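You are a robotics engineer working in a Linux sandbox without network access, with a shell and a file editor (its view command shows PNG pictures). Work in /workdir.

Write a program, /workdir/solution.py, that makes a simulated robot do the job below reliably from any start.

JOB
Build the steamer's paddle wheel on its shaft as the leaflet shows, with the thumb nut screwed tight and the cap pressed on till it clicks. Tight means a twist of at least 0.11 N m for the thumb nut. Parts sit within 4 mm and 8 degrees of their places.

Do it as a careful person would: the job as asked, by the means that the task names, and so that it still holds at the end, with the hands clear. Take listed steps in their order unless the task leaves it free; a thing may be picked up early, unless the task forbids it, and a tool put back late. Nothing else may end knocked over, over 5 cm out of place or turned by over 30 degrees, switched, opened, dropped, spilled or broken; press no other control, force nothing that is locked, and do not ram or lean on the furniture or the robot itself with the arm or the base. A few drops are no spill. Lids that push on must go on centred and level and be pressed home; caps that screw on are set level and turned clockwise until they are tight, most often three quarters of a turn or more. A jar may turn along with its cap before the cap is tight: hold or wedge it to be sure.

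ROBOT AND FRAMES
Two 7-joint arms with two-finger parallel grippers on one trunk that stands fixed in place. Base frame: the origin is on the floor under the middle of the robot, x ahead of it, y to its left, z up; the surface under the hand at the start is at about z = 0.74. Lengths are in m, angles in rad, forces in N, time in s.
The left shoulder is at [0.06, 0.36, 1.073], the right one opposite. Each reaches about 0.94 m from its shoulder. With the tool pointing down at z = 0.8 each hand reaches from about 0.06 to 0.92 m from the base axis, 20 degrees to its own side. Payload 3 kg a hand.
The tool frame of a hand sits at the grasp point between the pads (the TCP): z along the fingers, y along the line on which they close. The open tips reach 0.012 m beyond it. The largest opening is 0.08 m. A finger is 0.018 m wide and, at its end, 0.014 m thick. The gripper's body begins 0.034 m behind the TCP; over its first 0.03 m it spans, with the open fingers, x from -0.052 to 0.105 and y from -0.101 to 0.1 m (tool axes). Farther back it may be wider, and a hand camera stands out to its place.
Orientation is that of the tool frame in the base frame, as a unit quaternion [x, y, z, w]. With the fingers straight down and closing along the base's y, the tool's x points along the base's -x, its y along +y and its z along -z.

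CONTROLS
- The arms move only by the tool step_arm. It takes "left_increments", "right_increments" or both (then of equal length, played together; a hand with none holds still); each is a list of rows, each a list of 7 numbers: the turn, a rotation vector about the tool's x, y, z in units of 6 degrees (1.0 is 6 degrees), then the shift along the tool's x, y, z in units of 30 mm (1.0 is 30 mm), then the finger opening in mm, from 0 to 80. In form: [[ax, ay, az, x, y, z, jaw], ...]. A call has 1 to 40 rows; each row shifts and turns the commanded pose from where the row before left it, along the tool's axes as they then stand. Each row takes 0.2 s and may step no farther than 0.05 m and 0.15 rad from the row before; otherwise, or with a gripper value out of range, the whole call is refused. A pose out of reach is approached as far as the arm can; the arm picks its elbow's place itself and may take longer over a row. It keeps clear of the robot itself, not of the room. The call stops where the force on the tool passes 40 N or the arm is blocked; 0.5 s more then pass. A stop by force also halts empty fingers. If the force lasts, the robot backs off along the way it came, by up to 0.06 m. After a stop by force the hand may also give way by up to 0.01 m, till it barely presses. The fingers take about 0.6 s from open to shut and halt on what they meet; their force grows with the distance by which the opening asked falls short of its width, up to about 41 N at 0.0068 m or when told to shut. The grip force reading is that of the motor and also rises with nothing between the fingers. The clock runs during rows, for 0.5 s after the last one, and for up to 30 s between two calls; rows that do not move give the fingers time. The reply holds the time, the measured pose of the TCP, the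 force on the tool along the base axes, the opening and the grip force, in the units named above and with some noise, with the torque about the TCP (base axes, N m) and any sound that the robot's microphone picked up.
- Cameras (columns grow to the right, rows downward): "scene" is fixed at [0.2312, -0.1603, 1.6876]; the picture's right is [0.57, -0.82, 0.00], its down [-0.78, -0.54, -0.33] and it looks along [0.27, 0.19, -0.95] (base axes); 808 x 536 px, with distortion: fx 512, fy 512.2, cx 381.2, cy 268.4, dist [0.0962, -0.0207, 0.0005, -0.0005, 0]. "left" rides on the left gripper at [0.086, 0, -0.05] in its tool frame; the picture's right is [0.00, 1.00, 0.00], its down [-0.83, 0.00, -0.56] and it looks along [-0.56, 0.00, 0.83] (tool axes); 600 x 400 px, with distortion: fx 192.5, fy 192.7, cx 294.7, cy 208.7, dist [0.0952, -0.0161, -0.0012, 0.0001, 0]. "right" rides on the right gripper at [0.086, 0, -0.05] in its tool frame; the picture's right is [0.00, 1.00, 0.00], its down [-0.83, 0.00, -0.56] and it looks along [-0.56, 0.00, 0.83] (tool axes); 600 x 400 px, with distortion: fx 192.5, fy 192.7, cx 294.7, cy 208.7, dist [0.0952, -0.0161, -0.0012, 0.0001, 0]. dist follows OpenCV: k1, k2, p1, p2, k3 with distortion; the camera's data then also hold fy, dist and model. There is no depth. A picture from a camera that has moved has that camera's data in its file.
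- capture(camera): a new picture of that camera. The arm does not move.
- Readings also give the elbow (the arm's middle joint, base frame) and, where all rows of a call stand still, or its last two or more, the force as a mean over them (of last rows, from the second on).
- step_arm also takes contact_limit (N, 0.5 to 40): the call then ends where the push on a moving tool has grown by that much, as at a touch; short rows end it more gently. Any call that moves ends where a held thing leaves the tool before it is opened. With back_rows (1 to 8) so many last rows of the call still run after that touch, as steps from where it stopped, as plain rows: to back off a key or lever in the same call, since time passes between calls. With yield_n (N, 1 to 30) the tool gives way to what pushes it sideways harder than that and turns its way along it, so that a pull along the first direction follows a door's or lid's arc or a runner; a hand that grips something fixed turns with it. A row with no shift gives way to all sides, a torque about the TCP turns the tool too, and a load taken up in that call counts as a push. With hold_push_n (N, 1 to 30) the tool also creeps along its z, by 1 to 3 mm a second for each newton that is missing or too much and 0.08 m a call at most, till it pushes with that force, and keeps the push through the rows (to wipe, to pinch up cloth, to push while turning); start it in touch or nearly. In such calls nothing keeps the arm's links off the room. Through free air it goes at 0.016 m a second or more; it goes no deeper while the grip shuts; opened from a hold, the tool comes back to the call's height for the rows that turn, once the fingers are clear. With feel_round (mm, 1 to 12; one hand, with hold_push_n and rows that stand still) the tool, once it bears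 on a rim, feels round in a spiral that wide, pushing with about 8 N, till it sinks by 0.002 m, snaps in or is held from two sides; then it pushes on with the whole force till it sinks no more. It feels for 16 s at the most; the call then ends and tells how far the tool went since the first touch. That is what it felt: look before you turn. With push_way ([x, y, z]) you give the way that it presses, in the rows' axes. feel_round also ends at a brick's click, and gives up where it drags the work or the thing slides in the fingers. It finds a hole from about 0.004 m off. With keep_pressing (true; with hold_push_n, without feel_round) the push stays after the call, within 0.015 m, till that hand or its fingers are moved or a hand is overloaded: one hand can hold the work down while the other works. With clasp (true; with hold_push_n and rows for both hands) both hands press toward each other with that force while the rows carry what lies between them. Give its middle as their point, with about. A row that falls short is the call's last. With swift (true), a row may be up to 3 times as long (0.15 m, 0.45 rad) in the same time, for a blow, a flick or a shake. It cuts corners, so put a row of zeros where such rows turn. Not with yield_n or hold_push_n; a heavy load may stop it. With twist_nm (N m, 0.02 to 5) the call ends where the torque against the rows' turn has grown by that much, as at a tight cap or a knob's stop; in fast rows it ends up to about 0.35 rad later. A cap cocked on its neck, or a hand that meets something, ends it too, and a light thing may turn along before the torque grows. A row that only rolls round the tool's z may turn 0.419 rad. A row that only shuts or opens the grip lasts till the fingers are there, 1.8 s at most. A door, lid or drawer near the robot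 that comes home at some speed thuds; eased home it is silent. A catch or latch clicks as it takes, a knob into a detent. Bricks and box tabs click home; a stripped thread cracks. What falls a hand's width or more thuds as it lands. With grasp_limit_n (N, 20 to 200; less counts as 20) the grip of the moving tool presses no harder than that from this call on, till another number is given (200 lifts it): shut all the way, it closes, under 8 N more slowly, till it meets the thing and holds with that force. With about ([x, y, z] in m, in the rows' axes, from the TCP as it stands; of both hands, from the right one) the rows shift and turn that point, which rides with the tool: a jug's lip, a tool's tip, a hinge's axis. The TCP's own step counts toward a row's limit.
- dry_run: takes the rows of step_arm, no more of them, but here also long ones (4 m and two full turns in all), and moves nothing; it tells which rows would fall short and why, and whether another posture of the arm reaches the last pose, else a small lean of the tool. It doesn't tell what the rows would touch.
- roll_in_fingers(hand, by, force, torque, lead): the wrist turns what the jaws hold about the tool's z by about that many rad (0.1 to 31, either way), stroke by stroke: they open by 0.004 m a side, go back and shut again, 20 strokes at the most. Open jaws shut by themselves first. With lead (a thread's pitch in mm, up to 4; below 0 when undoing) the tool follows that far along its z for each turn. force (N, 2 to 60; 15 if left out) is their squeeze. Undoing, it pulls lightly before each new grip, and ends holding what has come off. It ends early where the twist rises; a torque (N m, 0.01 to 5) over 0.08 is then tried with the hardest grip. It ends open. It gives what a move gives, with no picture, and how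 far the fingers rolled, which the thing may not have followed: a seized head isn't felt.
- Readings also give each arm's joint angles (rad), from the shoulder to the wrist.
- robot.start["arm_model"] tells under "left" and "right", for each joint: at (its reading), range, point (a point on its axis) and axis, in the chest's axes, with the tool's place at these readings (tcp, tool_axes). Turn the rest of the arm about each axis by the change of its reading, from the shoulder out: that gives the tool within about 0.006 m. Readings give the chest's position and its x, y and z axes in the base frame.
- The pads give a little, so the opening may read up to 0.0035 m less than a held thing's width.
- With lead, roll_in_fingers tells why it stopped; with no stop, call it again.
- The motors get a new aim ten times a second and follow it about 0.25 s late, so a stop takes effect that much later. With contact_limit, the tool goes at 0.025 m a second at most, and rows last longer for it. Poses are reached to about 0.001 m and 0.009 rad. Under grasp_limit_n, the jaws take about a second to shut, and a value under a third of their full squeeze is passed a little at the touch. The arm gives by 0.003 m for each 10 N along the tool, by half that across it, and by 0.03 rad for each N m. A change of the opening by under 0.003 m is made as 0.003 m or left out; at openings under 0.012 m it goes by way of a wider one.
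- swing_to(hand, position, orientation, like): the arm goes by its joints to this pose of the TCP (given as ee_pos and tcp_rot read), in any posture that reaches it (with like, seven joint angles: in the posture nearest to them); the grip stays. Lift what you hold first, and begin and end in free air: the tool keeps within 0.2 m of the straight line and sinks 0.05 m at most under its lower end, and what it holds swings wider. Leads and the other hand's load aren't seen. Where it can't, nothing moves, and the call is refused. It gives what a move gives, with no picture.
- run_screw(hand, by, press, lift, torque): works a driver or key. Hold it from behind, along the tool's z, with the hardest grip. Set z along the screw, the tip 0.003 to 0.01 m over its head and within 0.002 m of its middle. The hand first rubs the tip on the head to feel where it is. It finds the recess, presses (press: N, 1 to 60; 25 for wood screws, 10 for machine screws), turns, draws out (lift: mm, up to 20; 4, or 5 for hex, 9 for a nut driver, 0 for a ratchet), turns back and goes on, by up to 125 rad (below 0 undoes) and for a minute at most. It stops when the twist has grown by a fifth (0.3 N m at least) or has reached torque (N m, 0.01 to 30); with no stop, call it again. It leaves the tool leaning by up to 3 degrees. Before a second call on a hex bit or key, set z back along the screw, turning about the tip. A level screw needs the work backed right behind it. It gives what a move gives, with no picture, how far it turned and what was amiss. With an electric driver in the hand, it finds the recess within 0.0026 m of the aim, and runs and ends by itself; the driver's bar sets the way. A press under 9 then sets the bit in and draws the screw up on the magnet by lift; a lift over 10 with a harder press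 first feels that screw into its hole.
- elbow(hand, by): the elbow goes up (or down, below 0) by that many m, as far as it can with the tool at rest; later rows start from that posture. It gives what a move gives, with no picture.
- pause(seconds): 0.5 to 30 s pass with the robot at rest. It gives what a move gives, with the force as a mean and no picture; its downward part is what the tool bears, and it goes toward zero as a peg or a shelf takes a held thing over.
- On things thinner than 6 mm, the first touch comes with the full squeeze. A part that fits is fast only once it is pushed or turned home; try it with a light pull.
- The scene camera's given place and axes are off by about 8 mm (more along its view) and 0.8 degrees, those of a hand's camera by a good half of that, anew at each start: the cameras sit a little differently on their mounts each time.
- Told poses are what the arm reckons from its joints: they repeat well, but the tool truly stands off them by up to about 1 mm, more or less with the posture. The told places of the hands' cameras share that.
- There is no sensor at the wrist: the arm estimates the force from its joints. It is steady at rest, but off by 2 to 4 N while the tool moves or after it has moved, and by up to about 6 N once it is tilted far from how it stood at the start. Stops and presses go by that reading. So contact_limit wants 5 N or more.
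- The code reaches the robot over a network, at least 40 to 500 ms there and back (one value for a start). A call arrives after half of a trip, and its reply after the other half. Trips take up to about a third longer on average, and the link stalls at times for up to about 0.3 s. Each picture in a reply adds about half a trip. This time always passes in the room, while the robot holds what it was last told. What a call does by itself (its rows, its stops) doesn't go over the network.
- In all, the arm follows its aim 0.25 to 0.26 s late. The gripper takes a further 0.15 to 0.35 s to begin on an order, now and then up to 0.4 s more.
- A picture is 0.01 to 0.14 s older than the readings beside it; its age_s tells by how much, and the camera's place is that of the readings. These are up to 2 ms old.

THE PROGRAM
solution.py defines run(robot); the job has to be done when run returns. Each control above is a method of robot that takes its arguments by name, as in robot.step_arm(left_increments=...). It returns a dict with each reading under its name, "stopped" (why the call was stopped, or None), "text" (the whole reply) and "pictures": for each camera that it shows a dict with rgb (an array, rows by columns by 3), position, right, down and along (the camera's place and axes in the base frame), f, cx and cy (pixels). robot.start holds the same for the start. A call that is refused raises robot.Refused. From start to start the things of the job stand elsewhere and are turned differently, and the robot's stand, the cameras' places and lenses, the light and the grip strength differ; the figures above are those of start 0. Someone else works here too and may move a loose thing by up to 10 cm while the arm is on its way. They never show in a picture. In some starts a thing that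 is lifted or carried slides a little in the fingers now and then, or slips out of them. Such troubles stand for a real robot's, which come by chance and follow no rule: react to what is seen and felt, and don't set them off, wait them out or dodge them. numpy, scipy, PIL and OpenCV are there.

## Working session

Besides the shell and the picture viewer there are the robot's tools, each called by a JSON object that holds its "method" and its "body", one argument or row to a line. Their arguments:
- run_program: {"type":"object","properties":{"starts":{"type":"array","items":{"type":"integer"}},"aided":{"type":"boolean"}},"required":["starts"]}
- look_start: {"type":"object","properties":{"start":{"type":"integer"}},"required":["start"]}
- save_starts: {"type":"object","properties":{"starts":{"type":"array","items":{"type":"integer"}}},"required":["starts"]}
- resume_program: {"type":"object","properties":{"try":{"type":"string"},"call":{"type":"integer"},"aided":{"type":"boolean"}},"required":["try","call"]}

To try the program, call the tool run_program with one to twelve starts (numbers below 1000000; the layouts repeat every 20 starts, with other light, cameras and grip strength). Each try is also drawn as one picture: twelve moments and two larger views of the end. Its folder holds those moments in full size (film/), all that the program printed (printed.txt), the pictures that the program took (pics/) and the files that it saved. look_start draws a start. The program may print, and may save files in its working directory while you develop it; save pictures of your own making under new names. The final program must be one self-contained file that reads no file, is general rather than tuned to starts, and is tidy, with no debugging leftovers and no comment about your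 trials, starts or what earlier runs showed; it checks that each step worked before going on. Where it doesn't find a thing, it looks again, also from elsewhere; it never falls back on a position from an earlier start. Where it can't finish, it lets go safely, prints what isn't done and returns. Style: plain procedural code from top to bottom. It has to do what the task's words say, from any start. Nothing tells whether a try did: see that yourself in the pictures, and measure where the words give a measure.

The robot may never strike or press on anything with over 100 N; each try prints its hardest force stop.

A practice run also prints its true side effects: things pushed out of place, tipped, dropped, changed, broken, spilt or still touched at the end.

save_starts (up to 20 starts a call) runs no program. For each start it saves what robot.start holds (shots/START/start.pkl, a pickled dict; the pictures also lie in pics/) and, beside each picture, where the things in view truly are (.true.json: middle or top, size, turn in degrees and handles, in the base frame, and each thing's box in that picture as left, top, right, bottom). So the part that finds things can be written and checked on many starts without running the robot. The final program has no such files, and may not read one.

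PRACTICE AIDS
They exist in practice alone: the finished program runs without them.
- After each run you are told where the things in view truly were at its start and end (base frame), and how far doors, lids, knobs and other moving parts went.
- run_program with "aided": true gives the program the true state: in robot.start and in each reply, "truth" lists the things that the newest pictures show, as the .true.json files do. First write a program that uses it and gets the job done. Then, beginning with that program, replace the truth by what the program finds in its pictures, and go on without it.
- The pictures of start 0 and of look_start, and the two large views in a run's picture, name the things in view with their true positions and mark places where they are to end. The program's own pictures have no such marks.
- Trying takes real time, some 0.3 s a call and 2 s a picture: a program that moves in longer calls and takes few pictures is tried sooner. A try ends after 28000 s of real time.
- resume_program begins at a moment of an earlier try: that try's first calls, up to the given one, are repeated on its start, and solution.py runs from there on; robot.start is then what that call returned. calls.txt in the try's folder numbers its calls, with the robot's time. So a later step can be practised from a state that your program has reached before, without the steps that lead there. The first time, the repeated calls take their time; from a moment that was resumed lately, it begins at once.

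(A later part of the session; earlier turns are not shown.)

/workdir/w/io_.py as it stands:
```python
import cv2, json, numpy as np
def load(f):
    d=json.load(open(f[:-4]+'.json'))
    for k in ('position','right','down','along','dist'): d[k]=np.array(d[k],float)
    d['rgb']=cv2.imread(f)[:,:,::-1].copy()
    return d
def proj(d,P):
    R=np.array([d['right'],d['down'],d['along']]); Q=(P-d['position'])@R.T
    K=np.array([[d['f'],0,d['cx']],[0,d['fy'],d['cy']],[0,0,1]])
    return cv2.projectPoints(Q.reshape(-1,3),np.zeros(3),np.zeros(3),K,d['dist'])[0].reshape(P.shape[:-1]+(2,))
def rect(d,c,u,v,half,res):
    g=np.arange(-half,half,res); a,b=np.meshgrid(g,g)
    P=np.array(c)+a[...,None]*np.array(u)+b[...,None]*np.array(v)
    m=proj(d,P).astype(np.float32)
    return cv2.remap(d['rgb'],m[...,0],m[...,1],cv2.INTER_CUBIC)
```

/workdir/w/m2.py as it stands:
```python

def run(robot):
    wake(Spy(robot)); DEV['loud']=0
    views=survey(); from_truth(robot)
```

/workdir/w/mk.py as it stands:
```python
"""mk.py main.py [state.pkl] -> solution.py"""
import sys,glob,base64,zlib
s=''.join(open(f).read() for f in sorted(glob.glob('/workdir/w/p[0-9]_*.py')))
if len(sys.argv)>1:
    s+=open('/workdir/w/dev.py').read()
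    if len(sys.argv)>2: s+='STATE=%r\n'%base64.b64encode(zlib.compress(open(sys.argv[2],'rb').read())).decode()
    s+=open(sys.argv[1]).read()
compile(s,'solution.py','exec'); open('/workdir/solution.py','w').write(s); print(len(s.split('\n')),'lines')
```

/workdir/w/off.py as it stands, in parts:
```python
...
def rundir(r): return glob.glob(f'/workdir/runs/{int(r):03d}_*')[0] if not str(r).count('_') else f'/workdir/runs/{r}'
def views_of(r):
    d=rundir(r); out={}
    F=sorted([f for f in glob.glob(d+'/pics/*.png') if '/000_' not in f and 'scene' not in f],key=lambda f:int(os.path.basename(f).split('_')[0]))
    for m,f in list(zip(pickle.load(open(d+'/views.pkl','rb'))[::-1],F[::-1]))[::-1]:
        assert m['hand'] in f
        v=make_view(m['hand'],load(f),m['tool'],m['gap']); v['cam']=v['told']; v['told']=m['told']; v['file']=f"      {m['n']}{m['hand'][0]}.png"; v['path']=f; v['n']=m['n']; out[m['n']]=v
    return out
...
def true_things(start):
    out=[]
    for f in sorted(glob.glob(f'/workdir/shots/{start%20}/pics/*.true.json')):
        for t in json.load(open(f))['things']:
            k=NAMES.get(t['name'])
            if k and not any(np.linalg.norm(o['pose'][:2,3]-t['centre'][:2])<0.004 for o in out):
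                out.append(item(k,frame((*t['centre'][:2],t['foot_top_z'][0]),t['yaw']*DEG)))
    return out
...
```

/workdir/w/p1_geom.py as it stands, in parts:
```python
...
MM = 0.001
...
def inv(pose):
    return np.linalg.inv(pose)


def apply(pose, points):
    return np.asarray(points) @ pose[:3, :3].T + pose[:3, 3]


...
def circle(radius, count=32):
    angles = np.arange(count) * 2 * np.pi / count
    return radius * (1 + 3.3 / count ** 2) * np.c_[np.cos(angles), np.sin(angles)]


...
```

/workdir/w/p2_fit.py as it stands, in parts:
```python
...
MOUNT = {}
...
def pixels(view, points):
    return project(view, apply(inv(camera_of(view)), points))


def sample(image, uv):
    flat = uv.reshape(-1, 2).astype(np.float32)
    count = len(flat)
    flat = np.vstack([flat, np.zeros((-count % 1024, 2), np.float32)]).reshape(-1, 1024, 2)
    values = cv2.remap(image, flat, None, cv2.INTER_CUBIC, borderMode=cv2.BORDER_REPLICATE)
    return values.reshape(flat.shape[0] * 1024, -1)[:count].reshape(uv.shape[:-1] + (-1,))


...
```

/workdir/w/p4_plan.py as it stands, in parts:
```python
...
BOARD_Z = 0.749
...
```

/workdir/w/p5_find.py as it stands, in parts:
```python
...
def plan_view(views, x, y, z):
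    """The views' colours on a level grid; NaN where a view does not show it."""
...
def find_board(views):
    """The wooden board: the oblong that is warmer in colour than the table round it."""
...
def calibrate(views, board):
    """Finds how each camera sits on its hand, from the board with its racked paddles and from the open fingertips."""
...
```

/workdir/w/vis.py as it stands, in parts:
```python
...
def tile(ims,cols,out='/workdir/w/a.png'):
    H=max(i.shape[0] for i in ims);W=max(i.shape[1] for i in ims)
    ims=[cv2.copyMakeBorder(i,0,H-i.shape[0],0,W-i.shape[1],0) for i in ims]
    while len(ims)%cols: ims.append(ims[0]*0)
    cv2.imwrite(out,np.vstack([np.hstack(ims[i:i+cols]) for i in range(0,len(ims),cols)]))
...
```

View /workdir/w/a.png

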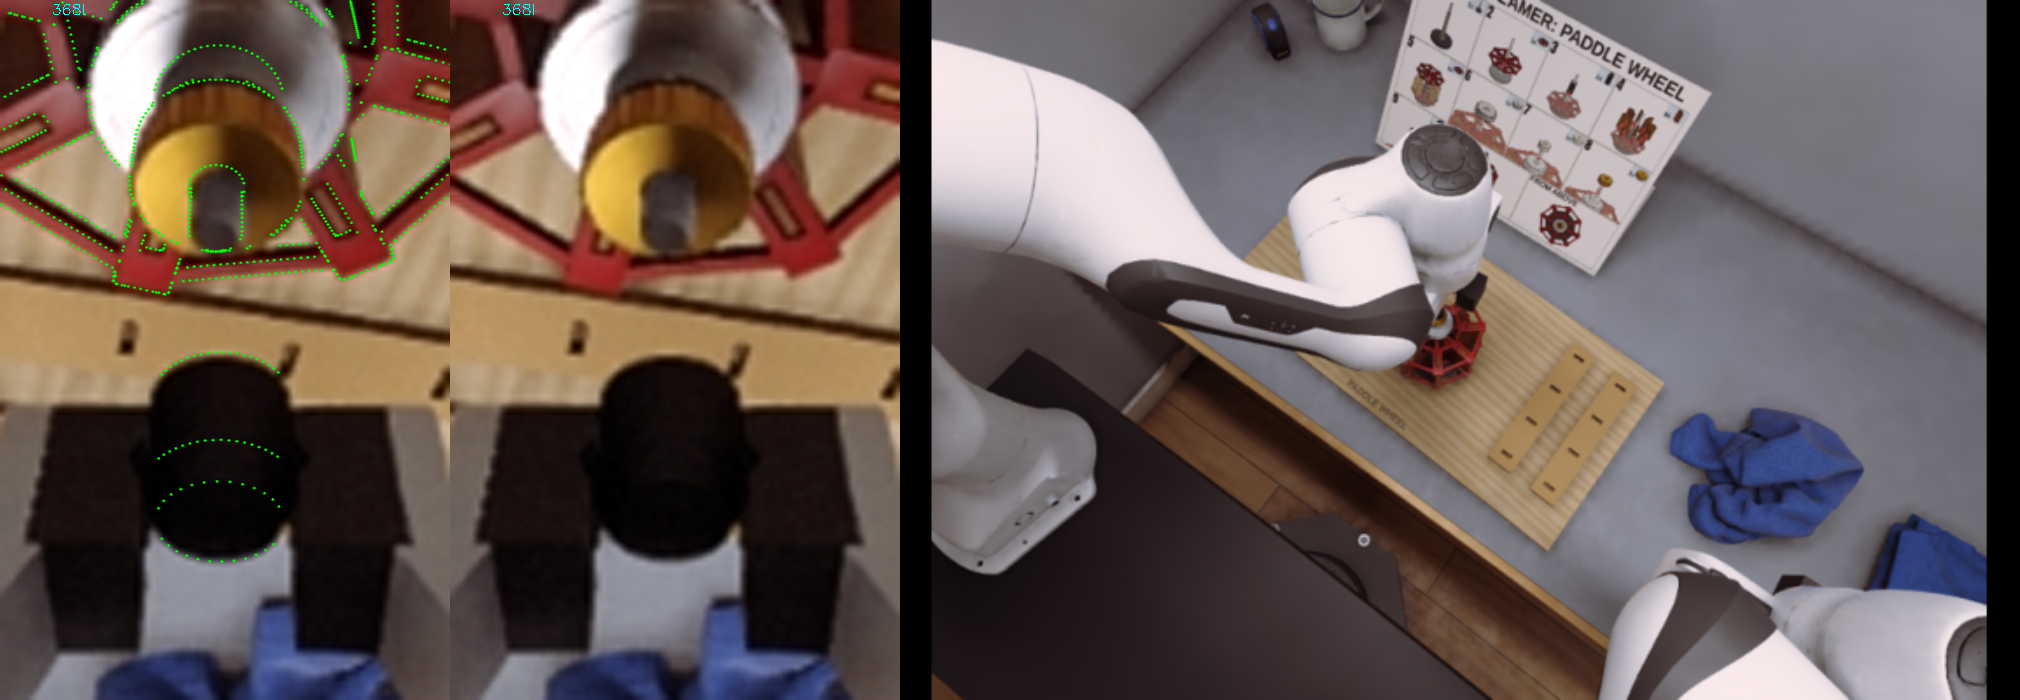

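```bash
cd /workdir; python3 w/mk.py w/m2.py
```

```text
973 lines
```

{"method": "run_program", "body": {
  "starts": [101,103,104,105,112,113,116,117],
  "aided": true
}}

```text
start 101: the program ran to its end; ended at 40 s after 28 calls; force stops 0; side effects: none; picture: runs/017_start101/film.png
truly, at the start (base frame, m): wheel shaft stand middle [0.634, 0.161, 0.827], turned 9.0 degrees; wheel rim middle [0.472, 0.376, 0.758], turned -89.0 degrees; wheel rim middle [0.64, 0.368, 0.758], turned 79.0 degrees; spacer sleeve middle [0.472, 0.251, 0.773], turned -21.0 degrees; paddle board middle [0.509, -0.06, 0.787], turned -89.0 degrees; paddle board middle [0.569, -0.059, 0.787], turned -89.0 degrees; paddle board middle [0.629, -0.059, 0.787], turned -89.0 degrees; paddle board middle [0.689, -0.058, 0.787], turned -89.0 degrees; paddle board middle [0.51, -0.132, 0.787], turned -89.0 degrees; paddle board middle [0.57, -0.131, 0.787], turned -89.0 degrees; paddle board middle [0.63, -0.131, 0.787], turned -89.0 degrees; paddle board middle [0.69, -0.13, 0.787], turned -89.0 degrees; belt pulley middle [0.487, 0.092, 0.755], turned 146.0 degrees; thrust collar middle [0.642, 0.245, 0.754], turned 14.0 degrees; thumb nut middle [0.464, 0.157, 0.756], turned -10.0 degrees; shaft cap middle [0.524, 0.16, 0.757], turned -133.0 degrees
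truly, at the end (base frame, m): wheel shaft stand middle [0.634, 0.161, 0.827], turned 9.0 degrees; wheel rim middle [0.472, 0.376, 0.758], turned -89.0 degrees; wheel rim middle [0.64, 0.368, 0.758], turned 79.0 degrees; spacer sleeve middle [0.472, 0.251, 0.773], turned -21.0 degrees; paddle board middle [0.509, -0.06, 0.787], turned -89.0 degrees; paddle board middle [0.569, -0.059, 0.787], turned -89.0 degrees; paddle board middle [0.629, -0.059, 0.787], turned -89.0 degrees; paddle board middle [0.689, -0.058, 0.787], turned -89.0 degrees; paddle board middle [0.51, -0.132, 0.787], turned -89.0 degrees; paddle board middle [0.57, -0.131, 0.787], turned -89.0 degrees; paddle board middle [0.63, -0.131, 0.787], turned -89.0 degrees; paddle board middle [0.69, -0.13, 0.787], turned -89.0 degrees; belt pulley middle [0.487, 0.092, 0.755], turned 146.0 degrees; thrust collar middle [0.642, 0.245, 0.754], turned 14.0 degrees; thumb nut middle [0.464, 0.157, 0.756], turned -10.0 degrees; shaft cap middle [0.524, 0.16, 0.757], turned -133.0 degrees
calib err [ 0.7 -0.2] [array([-2. , -1.2, -1.1,  0. ,  0.3,  0. ]), array([-2.7, -0.2,  4.2, -0.2,  0.1, -0.2])] 15

start 103: the program ran to its end; ended at 33 s after 28 calls; force stops 0; side effects: none; picture: runs/017_start103/film.png
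truly, at the start (base frame, m): wheel shaft stand middle [0.569, -0.021, 0.827], turned 83.0 degrees; wheel rim middle [0.547, 0.192, 0.758], turned -90.0 degrees; wheel rim middle [0.701, 0.197, 0.758], turned -6.0 degrees; spacer sleeve middle [0.708, -0.092, 0.773], turned -114.0 degrees; paddle board middle [0.535, -0.226, 0.787], turned -90.0 degrees; paddle board middle [0.595, -0.226, 0.787], turned -90.0 degrees; paddle board middle [0.655, -0.226, 0.787], turned -90.0 degrees; paddle board middle [0.715, -0.226, 0.787], turned -90.0 degrees; paddle board middle [0.535, -0.298, 0.787], turned -90.0 degrees; paddle board middle [0.595, -0.298, 0.787], turned -90.0 degrees; paddle board middle [0.655, -0.298, 0.787], turned -90.0 degrees; paddle board middle [0.715, -0.298, 0.787], turned -90.0 degrees; belt pulley middle [0.739, 0.055, 0.755], turned -14.0 degrees; thrust collar middle [0.751, -0.071, 0.754], turned -29.0 degrees; thumb nut middle [0.652, -0.026, 0.756], turned -105.0 degrees; shaft cap middle [0.503, 0.073, 0.757], turned 127.0 degrees
truly, at the end (base frame, m): wheel shaft stand middle [0.569, -0.021, 0.827], turned 83.0 degrees; wheel rim middle [0.547, 0.192, 0.758], turned -90.0 degrees; wheel rim middle [0.701, 0.197, 0.758], turned -6.0 degrees; spacer sleeve middle [0.708, -0.092, 0.773], turned -114.0 degrees; paddle board middle [0.535, -0.226, 0.787], turned -90.0 degrees; paddle board middle [0.595, -0.226, 0.787], turned -90.0 degrees; paddle board middle [0.655, -0.226, 0.787], turned -90.0 degrees; paddle board middle [0.715, -0.226, 0.787], turned -90.0 degrees; paddle board middle [0.535, -0.298, 0.787], turned -90.0 degrees; paddle board middle [0.595, -0.298, 0.787], turned -90.0 degrees; paddle board middle [0.655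, -0.298, 0.787], turned -90.0 degrees; paddle board middle [0.715, -0.298, 0.787], turned -90.0 degrees; belt pulley middle [0.739, 0.055, 0.755], turned -14.0 degrees; thrust collar middle [0.751, -0.071, 0.754], turned -29.0 degrees; thumb nut middle [0.652, -0.026, 0.756], turned -105.0 degrees; shaft cap middle [0.503, 0.073, 0.757], turned 127.0 degrees
calib err [ 0.3 -0.1] [array([ 3.6,  5.3, -1.7,  0.1,  0.2, -0.1]), array([ 1.8, -3.6, -0.7,  0.3,  0.6,  0.2])] 15

start 104: the program ran to its end; ended at 33 s after 28 calls; force stops 0; side effects: none; picture: runs/017_start104/film.png
truly, at the start (base frame, m): wheel shaft stand middle [0.743, -0.043, 0.827], turned 11.0 degrees; wheel rim middle [0.553, 0.188, 0.758], turned -91.0 degrees; wheel rim middle [0.735, 0.171, 0.758], turned 86.0 degrees; spacer sleeve middle [0.542, -0.133, 0.773], turned -124.0 degrees; paddle board middle [0.534, -0.23, 0.787], turned -91.0 degrees; paddle board middle [0.594, -0.231, 0.787], turned -91.0 degrees; paddle board middle [0.654, -0.232, 0.787], turned -91.0 degrees; paddle board middle [0.714, -0.233, 0.787], turned -91.0 degrees; paddle board middle [0.533, -0.302, 0.787], turned -91.0 degrees; paddle board middle [0.593, -0.303, 0.787], turned -91.0 degrees; paddle board middle [0.653, -0.304, 0.787], turned -91.0 degrees; paddle board middle [0.713, -0.305, 0.787], turned -91.0 degrees; belt pulley middle [0.503, 0.063, 0.755], turned -132.0 degrees; thrust collar middle [0.641, 0.043, 0.754], turned 148.0 degrees; thumb nut middle [0.593, 0.029, 0.756], turned -74.0 degrees; shaft cap middle [0.751, -0.267, 0.757], turned -20.0 degrees
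truly, at the end (base frame, m): wheel shaft stand middle [0.743, -0.043, 0.827], turned 11.0 degrees; wheel rim middle [0.553, 0.188, 0.758], turned -91.0 degrees; wheel rim middle [0.735, 0.171, 0.758], turned 86.0 degrees; spacer sleeve middle [0.542, -0.133, 0.773], turned -124.0 degrees; paddle board middle [0.534, -0.23, 0.787], turned -91.0 degrees; paddle board middle [0.594, -0.231, 0.787], turned -91.0 degrees; paddle board middle [0.654, -0.232, 0.787], turned -91.0 degrees; paddle board middle [0.714, -0.233, 0.787], turned -91.0 degrees; paddle board middle [0.533, -0.302, 0.787], turned -91.0 degrees; paddle board middle [0.593, -0.303, 0.787], turned -91.0 degrees; paddle board middle [0.653, -0.304, 0.787], turned -91.0 degrees; paddle board middle [0.713, -0.305, 0.787], turned -91.0 degrees; belt pulley middle [0.503, 0.063, 0.755], turned -132.0 degrees; thrust collar middle [0.641, 0.043, 0.754], turned 148.0 degrees; thumb nut middle [0.593, 0.029, 0.756], turned -74.0 degrees; shaft cap middle [0.751, -0.267, 0.757], turned -20.0 degrees
calib err [ 0.4 -1. ] [array([ 0.4,  1.7, -2.3,  0.3, -0.2, -0.1]), array([-10.5,  -5. ,   6.9,   0.1,   0.2,   0.1])] 15

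start 105: the program ran to its end; ended at 32 s after 28 calls; force stops 0; side effects: none; picture: runs/017_start105/film.png
truly, at the start (base frame, m): wheel shaft stand middle [0.612, 0.141, 0.827], turned 5.0 degrees; wheel rim middle [0.416, 0.377, 0.758], turned 138.0 degrees; wheel rim middle [0.625, 0.312, 0.758], turned 8.0 degrees; spacer sleeve middle [0.401, 0.169, 0.773], turned 71.0 degrees; paddle board middle [0.435, -0.026, 0.787], turned -90.0 degrees; paddle board middle [0.495, -0.026, 0.787], turned -90.0 degrees; paddle board middle [0.555, -0.026, 0.787], turned -90.0 degrees; paddle board middle [0.615, -0.026, 0.787], turned -90.0 degrees; paddle board middle [0.435, -0.098, 0.787], turned -90.0 degrees; paddle board middle [0.495, -0.098, 0.787], turned -90.0 degrees; paddle board middle [0.555, -0.098, 0.787], turned -90.0 degrees; paddle board middle [0.615, -0.098, 0.787], turned -90.0 degrees; belt pulley middle [0.395, 0.05, 0.755], turned 145.0 degrees; thrust collar middle [0.404, 0.211, 0.754], turned -118.0 degrees; thumb nut middle [0.662, -0.012, 0.756], turned -77.0 degrees; shaft cap middle [0.441, 0.147, 0.757], turned -50.0 degrees
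truly, at the end (base frame, m): wheel shaft stand middle [0.612, 0.141, 0.827], turned 5.0 degrees; wheel rim middle [0.416, 0.377, 0.758], turned 138.0 degrees; wheel rim middle [0.625, 0.312, 0.758], turned 8.0 degrees; spacer sleeve middle [0.401, 0.169, 0.773], turned 71.0 degrees; paddle board middle [0.435, -0.026, 0.787], turned -90.0 degrees; paddle board middle [0.495, -0.026, 0.787], turned -90.0 degrees; paddle board middle [0.555, -0.026, 0.787], turned -90.0 degrees; paddle board middle [0.615, -0.026, 0.787], turned -90.0 degrees; paddle board middle [0.435, -0.098, 0.787], turned -90.0 degrees; paddle board middle [0.495, -0.098, 0.787], turned -90.0 degrees; paddle board middle [0.555, -0.098, 0.787], turned -90.0 degrees; paddle board middle [0.615, -0.098, 0.787], turned -90.0 degrees; belt pulley middle [0.395, 0.05, 0.755], turned 145.0 degrees; thrust collar middle [0.404, 0.211, 0.754], turned -118.0 degrees; thumb nut middle [0.662, -0.012, 0.756], turned -77.0 degrees; shaft cap middle [0.441, 0.147, 0.757], turned -50.0 degrees
calib err [ 0.  -0.2] [array([-5.5, -2. , -3.6,  0.5,  0.1, -0.4]), array([ 5.3,  3.9, -9.5,  0.4,  0. , -0.1])] 15

start 112: the program ran to its end; ended at 32 s after 28 calls; force stops 0; side effects: none; picture: runs/017_start112/film.png
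truly, at the start (base frame, m): wheel shaft stand middle [0.638, 0.055, 0.827], turned -90.0 degrees; wheel rim middle [0.432, 0.093, 0.758], turned -173.0 degrees; wheel rim middle [0.462, 0.27, 0.758], turned 163.0 degrees; spacer sleeve middle [0.655, -0.024, 0.773], turned -68.0 degrees; paddle board middle [0.435, -0.126, 0.787], turned -90.0 degrees; paddle board middle [0.495, -0.126, 0.787], turned -90.0 degrees; paddle board middle [0.555, -0.126, 0.787], turned -90.0 degrees; paddle board middle [0.615, -0.126, 0.787], turned -90.0 degrees; paddle board middle [0.435, -0.198, 0.787], turned -90.0 degrees; paddle board middle [0.495, -0.198, 0.787], turned -90.0 degrees; paddle board middle [0.555, -0.198, 0.787], turned -90.0 degrees; paddle board middle [0.615, -0.198, 0.787], turned -90.0 degrees; belt pulley middle [0.391, -0.024, 0.755], turned 18.0 degrees; thrust collar middle [0.4, -0.127, 0.754], turned 49.0 degrees; thumb nut middle [0.655, 0.141, 0.756], turned -77.0 degrees; shaft cap middle [0.547, -0.037, 0.757], turned -142.0 degrees
truly, at the end (base frame, m): wheel shaft stand middle [0.638, 0.055, 0.827], turned -90.0 degrees; wheel rim middle [0.432, 0.093, 0.758], turned -173.0 degrees; wheel rim middle [0.462, 0.27, 0.758], turned 163.0 degrees; spacer sleeve middle [0.655, -0.024, 0.773], turned -68.0 degrees; paddle board middle [0.435, -0.126, 0.787], turned -90.0 degrees; paddle board middle [0.495, -0.126, 0.787], turned -90.0 degrees; paddle board middle [0.555, -0.126, 0.787], turned -90.0 degrees; paddle board middle [0.615, -0.126, 0.787], turned -90.0 degrees; paddle board middle [0.435, -0.198, 0.787], turned -90.0 degrees; paddle board middle [0.495, -0.198, 0.787], turned -90.0 degrees; paddle board middle [0.555, -0.198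, 0.787], turned -90.0 degrees; paddle board middle [0.615, -0.198, 0.787], turned -90.0 degrees; belt pulley middle [0.391, -0.024, 0.755], turned 18.0 degrees; thrust collar middle [0.4, -0.127, 0.754], turned 49.0 degrees; thumb nut middle [0.655, 0.141, 0.756], turned -77.0 degrees; shaft cap middle [0.547, -0.037, 0.757], turned -142.0 degrees
calib err [-0.5 -0.2] [array([-2.2,  1.8,  0.6, -0.3, -0.2, -0.3]), array([ 3.1, -0.3, -8.1, -0.4,  0.1,  0.1])] 15

start 113: the program ran to its end; ended at 38 s after 28 calls; force stops 0; side effects: none; picture: runs/017_start113/film.png
truly, at the start (base frame, m): wheel shaft stand middle [0.647, -0.004, 0.827], turned -87.0 degrees; wheel rim middle [0.553, 0.219, 0.758], turned -87.0 degrees; wheel rim middle [0.728, 0.211, 0.758], turned -169.0 degrees; spacer sleeve middle [0.721, 0.024, 0.773], turned 107.0 degrees; paddle board middle [0.561, -0.199, 0.787], turned -87.0 degrees; paddle board middle [0.621, -0.196, 0.787], turned -87.0 degrees; paddle board middle [0.681, -0.193, 0.787], turned -87.0 degrees; paddle board middle [0.741, -0.19, 0.787], turned -87.0 degrees; paddle board middle [0.565, -0.271, 0.787], turned -87.0 degrees; paddle board middle [0.625, -0.268, 0.787], turned -87.0 degrees; paddle board middle [0.685, -0.265, 0.787], turned -87.0 degrees; paddle board middle [0.744, -0.262, 0.787], turned -87.0 degrees; belt pulley middle [0.51, -0.036, 0.755], turned -75.0 degrees; thrust collar middle [0.75, 0.073, 0.754], turned -116.0 degrees; thumb nut middle [0.725, -0.066, 0.756], turned -172.0 degrees; shaft cap middle [0.514, -0.18, 0.757], turned 86.0 degrees
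truly, at the end (base frame, m): wheel shaft stand middle [0.647, -0.004, 0.827], turned -87.0 degrees; wheel rim middle [0.553, 0.219, 0.758], turned -87.0 degrees; wheel rim middle [0.728, 0.211, 0.758], turned -169.0 degrees; spacer sleeve middle [0.721, 0.024, 0.773], turned 107.0 degrees; paddle board middle [0.561, -0.199, 0.787], turned -87.0 degrees; paddle board middle [0.621, -0.196, 0.787], turned -87.0 degrees; paddle board middle [0.681, -0.193, 0.787], turned -87.0 degrees; paddle board middle [0.741, -0.19, 0.787], turned -87.0 degrees; paddle board middle [0.565, -0.271, 0.787], turned -87.0 degrees; paddle board middle [0.625, -0.268, 0.787], turned -87.0 degrees; paddle board middle [0.685, -0.265, 0.787], turned -87.0 degrees; paddle board middle [0.744, -0.262, 0.787], turned -87.0 degrees; belt pulley middle [0.51, -0.036, 0.755], turned -75.0 degrees; thrust collar middle [0.75, 0.073, 0.754], turned -116.0 degrees; thumb nut middle [0.725, -0.066, 0.756], turned -172.0 degrees; shaft cap middle [0.514, -0.18, 0.757], turned 86.0 degrees
calib err [ 0.  -0.3] [array([ 2.8,  0.9, -7.2,  0.1, -0.5,  0.3]), array([-1.1,  0.8, -5.6,  0.1,  0. ,  0.1])] 15

start 116: the program ran to its end; ended at 33 s after 28 calls; force stops 0; side effects: none; picture: runs/017_start116/film.png
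truly, at the start (base frame, m): wheel shaft stand middle [0.67, 0.075, 0.827], turned -91.0 degrees; wheel rim middle [0.589, 0.304, 0.758], turned -91.0 degrees; wheel rim middle [0.733, 0.294, 0.758], turned -81.0 degrees; spacer sleeve middle [0.595, 0.094, 0.773], turned -113.0 degrees; paddle board middle [0.573, -0.114, 0.787], turned -91.0 degrees; paddle board middle [0.633, -0.115, 0.787], turned -91.0 degrees; paddle board middle [0.693, -0.115, 0.787], turned -91.0 degrees; paddle board middle [0.753, -0.116, 0.787], turned -91.0 degrees; paddle board middle [0.572, -0.186, 0.787], turned -91.0 degrees; paddle board middle [0.632, -0.187, 0.787], turned -91.0 degrees; paddle board middle [0.692, -0.187, 0.787], turned -91.0 degrees; paddle board middle [0.752, -0.188, 0.787], turned -91.0 degrees; belt pulley middle [0.569, 0.166, 0.755], turned -11.0 degrees; thrust collar middle [0.794, 0.003, 0.754], turned -11.0 degrees; thumb nut middle [0.703, -0.004, 0.756], turned -150.0 degrees; shaft cap middle [0.795, -0.064, 0.757], turned -101.0 degrees
truly, at the end (base frame, m): wheel shaft stand middle [0.67, 0.075, 0.827], turned -91.0 degrees; wheel rim middle [0.589, 0.304, 0.758], turned -91.0 degrees; wheel rim middle [0.733, 0.294, 0.758], turned -81.0 degrees; spacer sleeve middle [0.595, 0.094, 0.773], turned -113.0 degrees; paddle board middle [0.573, -0.114, 0.787], turned -91.0 degrees; paddle board middle [0.633, -0.115, 0.787], turned -91.0 degrees; paddle board middle [0.693, -0.115, 0.787], turned -91.0 degrees; paddle board middle [0.753, -0.116, 0.787], turned -91.0 degrees; paddle board middle [0.572, -0.186, 0.787], turned -91.0 degrees; paddle board middle [0.632, -0.187, 0.787], turned -91.0 degrees; paddle board middle [0.692,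 -0.187, 0.787], turned -91.0 degrees; paddle board middle [0.752, -0.188, 0.787], turned -91.0 degrees; belt pulley middle [0.569, 0.166, 0.755], turned -11.0 degrees; thrust collar middle [0.794, 0.003, 0.754], turned -11.0 degrees; thumb nut middle [0.703, -0.004, 0.756], turned -150.0 degrees; shaft cap middle [0.795, -0.064, 0.757], turned -101.0 degrees
calib err [0.7 0.1] [array([ 2.9,  4.1, -0.4,  0.2,  0.7, -0.4]), array([-3. , -2.1, -4.2, -0.2, -0.2,  0.1])] 15

start 117: the program ran to its end; ended at 32 s after 28 calls; force stops 0; side effects: none; picture: runs/017_start117/film.png
truly, at the start (base frame, m): wheel shaft stand middle [0.528, -0.017, 0.827], turned 171.0 degrees; wheel rim middle [0.441, 0.242, 0.758], turned -90.0 degrees; wheel rim middle [0.585, 0.233, 0.758], turned -80.0 degrees; spacer sleeve middle [0.652, 0.129, 0.773], turned -18.0 degrees; paddle board middle [0.428, -0.176, 0.787], turned -90.0 degrees; paddle board middle [0.488, -0.176, 0.787], turned -90.0 degrees; paddle board middle [0.548, -0.177, 0.787], turned -90.0 degrees; paddle board middle [0.608, -0.177, 0.787], turned -90.0 degrees; paddle board middle [0.427, -0.248, 0.787], turned -90.0 degrees; paddle board middle [0.487, -0.248, 0.787], turned -90.0 degrees; paddle board middle [0.547, -0.249, 0.787], turned -90.0 degrees; paddle board middle [0.607, -0.249, 0.787], turned -90.0 degrees; belt pulley middle [0.429, -0.06, 0.755], turned 34.0 degrees; thrust collar middle [0.618, 0.06, 0.754], turned 172.0 degrees; thumb nut middle [0.645, -0.064, 0.756], turned 171.0 degrees; shaft cap middle [0.653, 0.019, 0.757], turned -100.0 degrees
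truly, at the end (base frame, m): wheel shaft stand middle [0.528, -0.017, 0.827], turned 171.0 degrees; wheel rim middle [0.441, 0.242, 0.758], turned -90.0 degrees; wheel rim middle [0.585, 0.233, 0.758], turned -80.0 degrees; spacer sleeve middle [0.652, 0.129, 0.773], turned -18.0 degrees; paddle board middle [0.428, -0.176, 0.787], turned -90.0 degrees; paddle board middle [0.488, -0.176, 0.787], turned -90.0 degrees; paddle board middle [0.548, -0.177, 0.787], turned -90.0 degrees; paddle board middle [0.608, -0.177, 0.787], turned -90.0 degrees; paddle board middle [0.427, -0.248, 0.787], turned -90.0 degrees; paddle board middle [0.487, -0.248, 0.787], turned -90.0 degrees; paddle board middle [0.547, -0.249, 0.787], turned -90.0 degrees; paddle board middle [0.607, -0.249, 0.787], turned -90.0 degrees; belt pulley middle [0.429, -0.06, 0.755], turned 34.0 degrees; thrust collar middle [0.618, 0.06, 0.754], turned 172.0 degrees; thumb nut middle [0.645, -0.064, 0.756], turned 171.0 degrees; shaft cap middle [0.653, 0.019, 0.757], turned -100.0 degrees
calib err [ 0.2 -0.4] [array([-6.2, -1.4,  0.5, -0.6,  0. ,  0.4]), array([ 1.4, -1.5, -6.8, -0.3,  0.1, -0.5])] 15
```

```bash
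cd /workdir/w; cat > t27.py <<'E'
from off import *
import warnings; warnings.simplefilter('ignore')
S={}
for d in sorted(glob.glob('/workdir/runs/017_*'))+[rundir(12)]:
    name=os.path.basename(d); VV=views_of(name); V=[VV[n] for n in sorted(VV)[:8]]; MOUNT.clear()
    b=find_board([dict(v) for v in V[:2]]); calibrate(V,b); S[name]=(V,b,dict(MOUNT),int(name.split('start')[1]))
pickle.dump(S,open('surveys.pkl','wb'))
ims=[]
for name,(V,b,M,s) in S.items():
    MOUNT.update(M); c=b['pose'][:3,3]
    x=c[0]+np.arange(.2,-.2,-.0015); y=c[1]+np.arange(.36,-.34,-.0015)
    C=plan_view(V,x,y,BOARD_Z+.012)
    P=np.dstack([*np.meshgrid(x,y,indexing='ij'),np.full((len(x),len(y)),BOARD_Z)]); L=apply(inv(b['pose']),P); on=(np.abs(L[...,:2])<[.14,.3]).all(2)
    wood=np.nanmedian(C[:,on],1); N=np.nanmedian(C/wood[:,None,None],0)
    ims.append(np.clip(np.nan_to_num(N)*110,0,255).astype(np.uint8)[:,:,::-1])
    out=name
    for t in true_things(s):
        if t['kind'] in('paddle',) : continue
        r,h={'stand':(32,14),'rim':(9,18),'sleeve':(9,48),'pulley':(14,12),'collar':(7.5,10),'nut':(8.5,14),'cap':(3,15)}[t['kind']]
        pts=apply(t['pose'],np.c_[circle(r,12),np.full(12,h)]*MM)
        col=np.nanmedian([np.median(sample(v['smooth'],pixels(v,pts))+2,0)/w for v,w in zip(V,wood) if (pixels(v,pts)>3).all() and (pixels(v,pts)<[597,397]).all()],0)
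        l=np.log(col); out+=f" {t['kind'][:3]}({l[1]:.1f},{l[0]-l[1]:.2f},{l[2]-l[1]:.2f})"
    print(out, np.round(np.median(wood,0)))
tile(ims,3)
E
python3 t27.py
```

```text
017_start101 sta(-0.5,-0.11,0.35) rim(-1.3,1.15,0.37) rim(-1.2,1.19,0.21) sle(-1.1,0.04,0.30) pul(0.5,-0.17,0.46) col(0.5,-0.15,0.40) nut(-0.0,0.14,-0.77) cap(-0.9,0.02,0.30) [143. 120.  77.]
017_start103 sta(-0.4,-0.16,0.34) rim(-0.7,0.68,0.24) rim(-1.2,1.23,0.25) sle(-1.0,0.04,0.19) pul(0.2,-0.17,0.35) col(0.6,-0.15,0.34) nut(0.1,0.08,-0.66) cap(-1.0,0.03,0.27) [138. 114.  81.]
017_start104 sta(-0.5,-0.14,0.30) rim(-0.6,0.59,0.19) rim(-1.2,1.20,0.17) sle(-1.0,0.05,0.20) pul(0.3,-0.16,0.33) col(0.4,-0.12,0.30) nut(0.2,0.02,-0.24) cap(-1.0,0.00,0.26) [155. 129.  91.]
017_start105 sta(-0.5,-0.13,0.36) rim(-1.0,0.91,0.26) rim(-1.2,1.24,0.18) sle(-1.0,0.03,0.29) pul(0.4,-0.18,0.39) col(0.5,-0.15,0.33) nut(-0.3,0.16,-0.55) cap(-0.9,0.02,0.28) [145. 118.  80.]
017_start112 sta(-0.4,-0.17,0.33) rim(-0.9,0.93,0.19) rim(-1.1,1.16,0.20) sle(-1.1,0.01,0.34) pul(0.4,-0.19,0.42) col(0.4,-0.15,0.35) nut(-0.3,0.13,-0.65) cap(-1.0,0.01,0.24) [145. 120.  81.]
017_start113 sta(-0.4,-0.15,0.31) rim(-0.5,0.39,0.23) rim(-1.2,1.18,0.17) sle(-1.0,0.07,0.15) pul(0.5,-0.16,0.38) col(0.5,-0.14,0.35) nut(-0.1,0.11,-0.78) cap(-1.1,0.05,0.33) [151. 125.  84.]
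017_start116 sta(-0.4,-0.18,0.32) rim(-0.6,0.56,0.20) rim(-1.1,1.14,0.13) sle(-1.2,0.05,0.23) pul(0.4,-0.16,0.30) col(0.4,-0.12,0.23) nut(-0.0,0.08,-0.72) cap(-0.9,-0.01,0.26) [146. 126.  98.]
017_start117 sta(-0.4,-0.15,0.34) rim(-0.9,0.93,0.17) rim(-1.2,1.20,0.20) sle(-1.3,0.04,0.35) pul(0.6,-0.16,0.35) col(0.6,-0.15,0.34) nut(-0.2,0.12,-0.72) cap(-0.9,0.01,0.28) [156. 130.  95.]
012_start0 sta(-0.3,-0.16,0.33) rim(-0.8,0.91,0.22) rim(-1.2,1.26,0.24) sle(-0.9,0.03,0.24) pul(0.3,-0.19,0.33) col(0.6,-0.14,0.28) nut(-0.3,0.18,-0.81) cap(-1.1,0.08,0.29) [139. 114.  86.]
```

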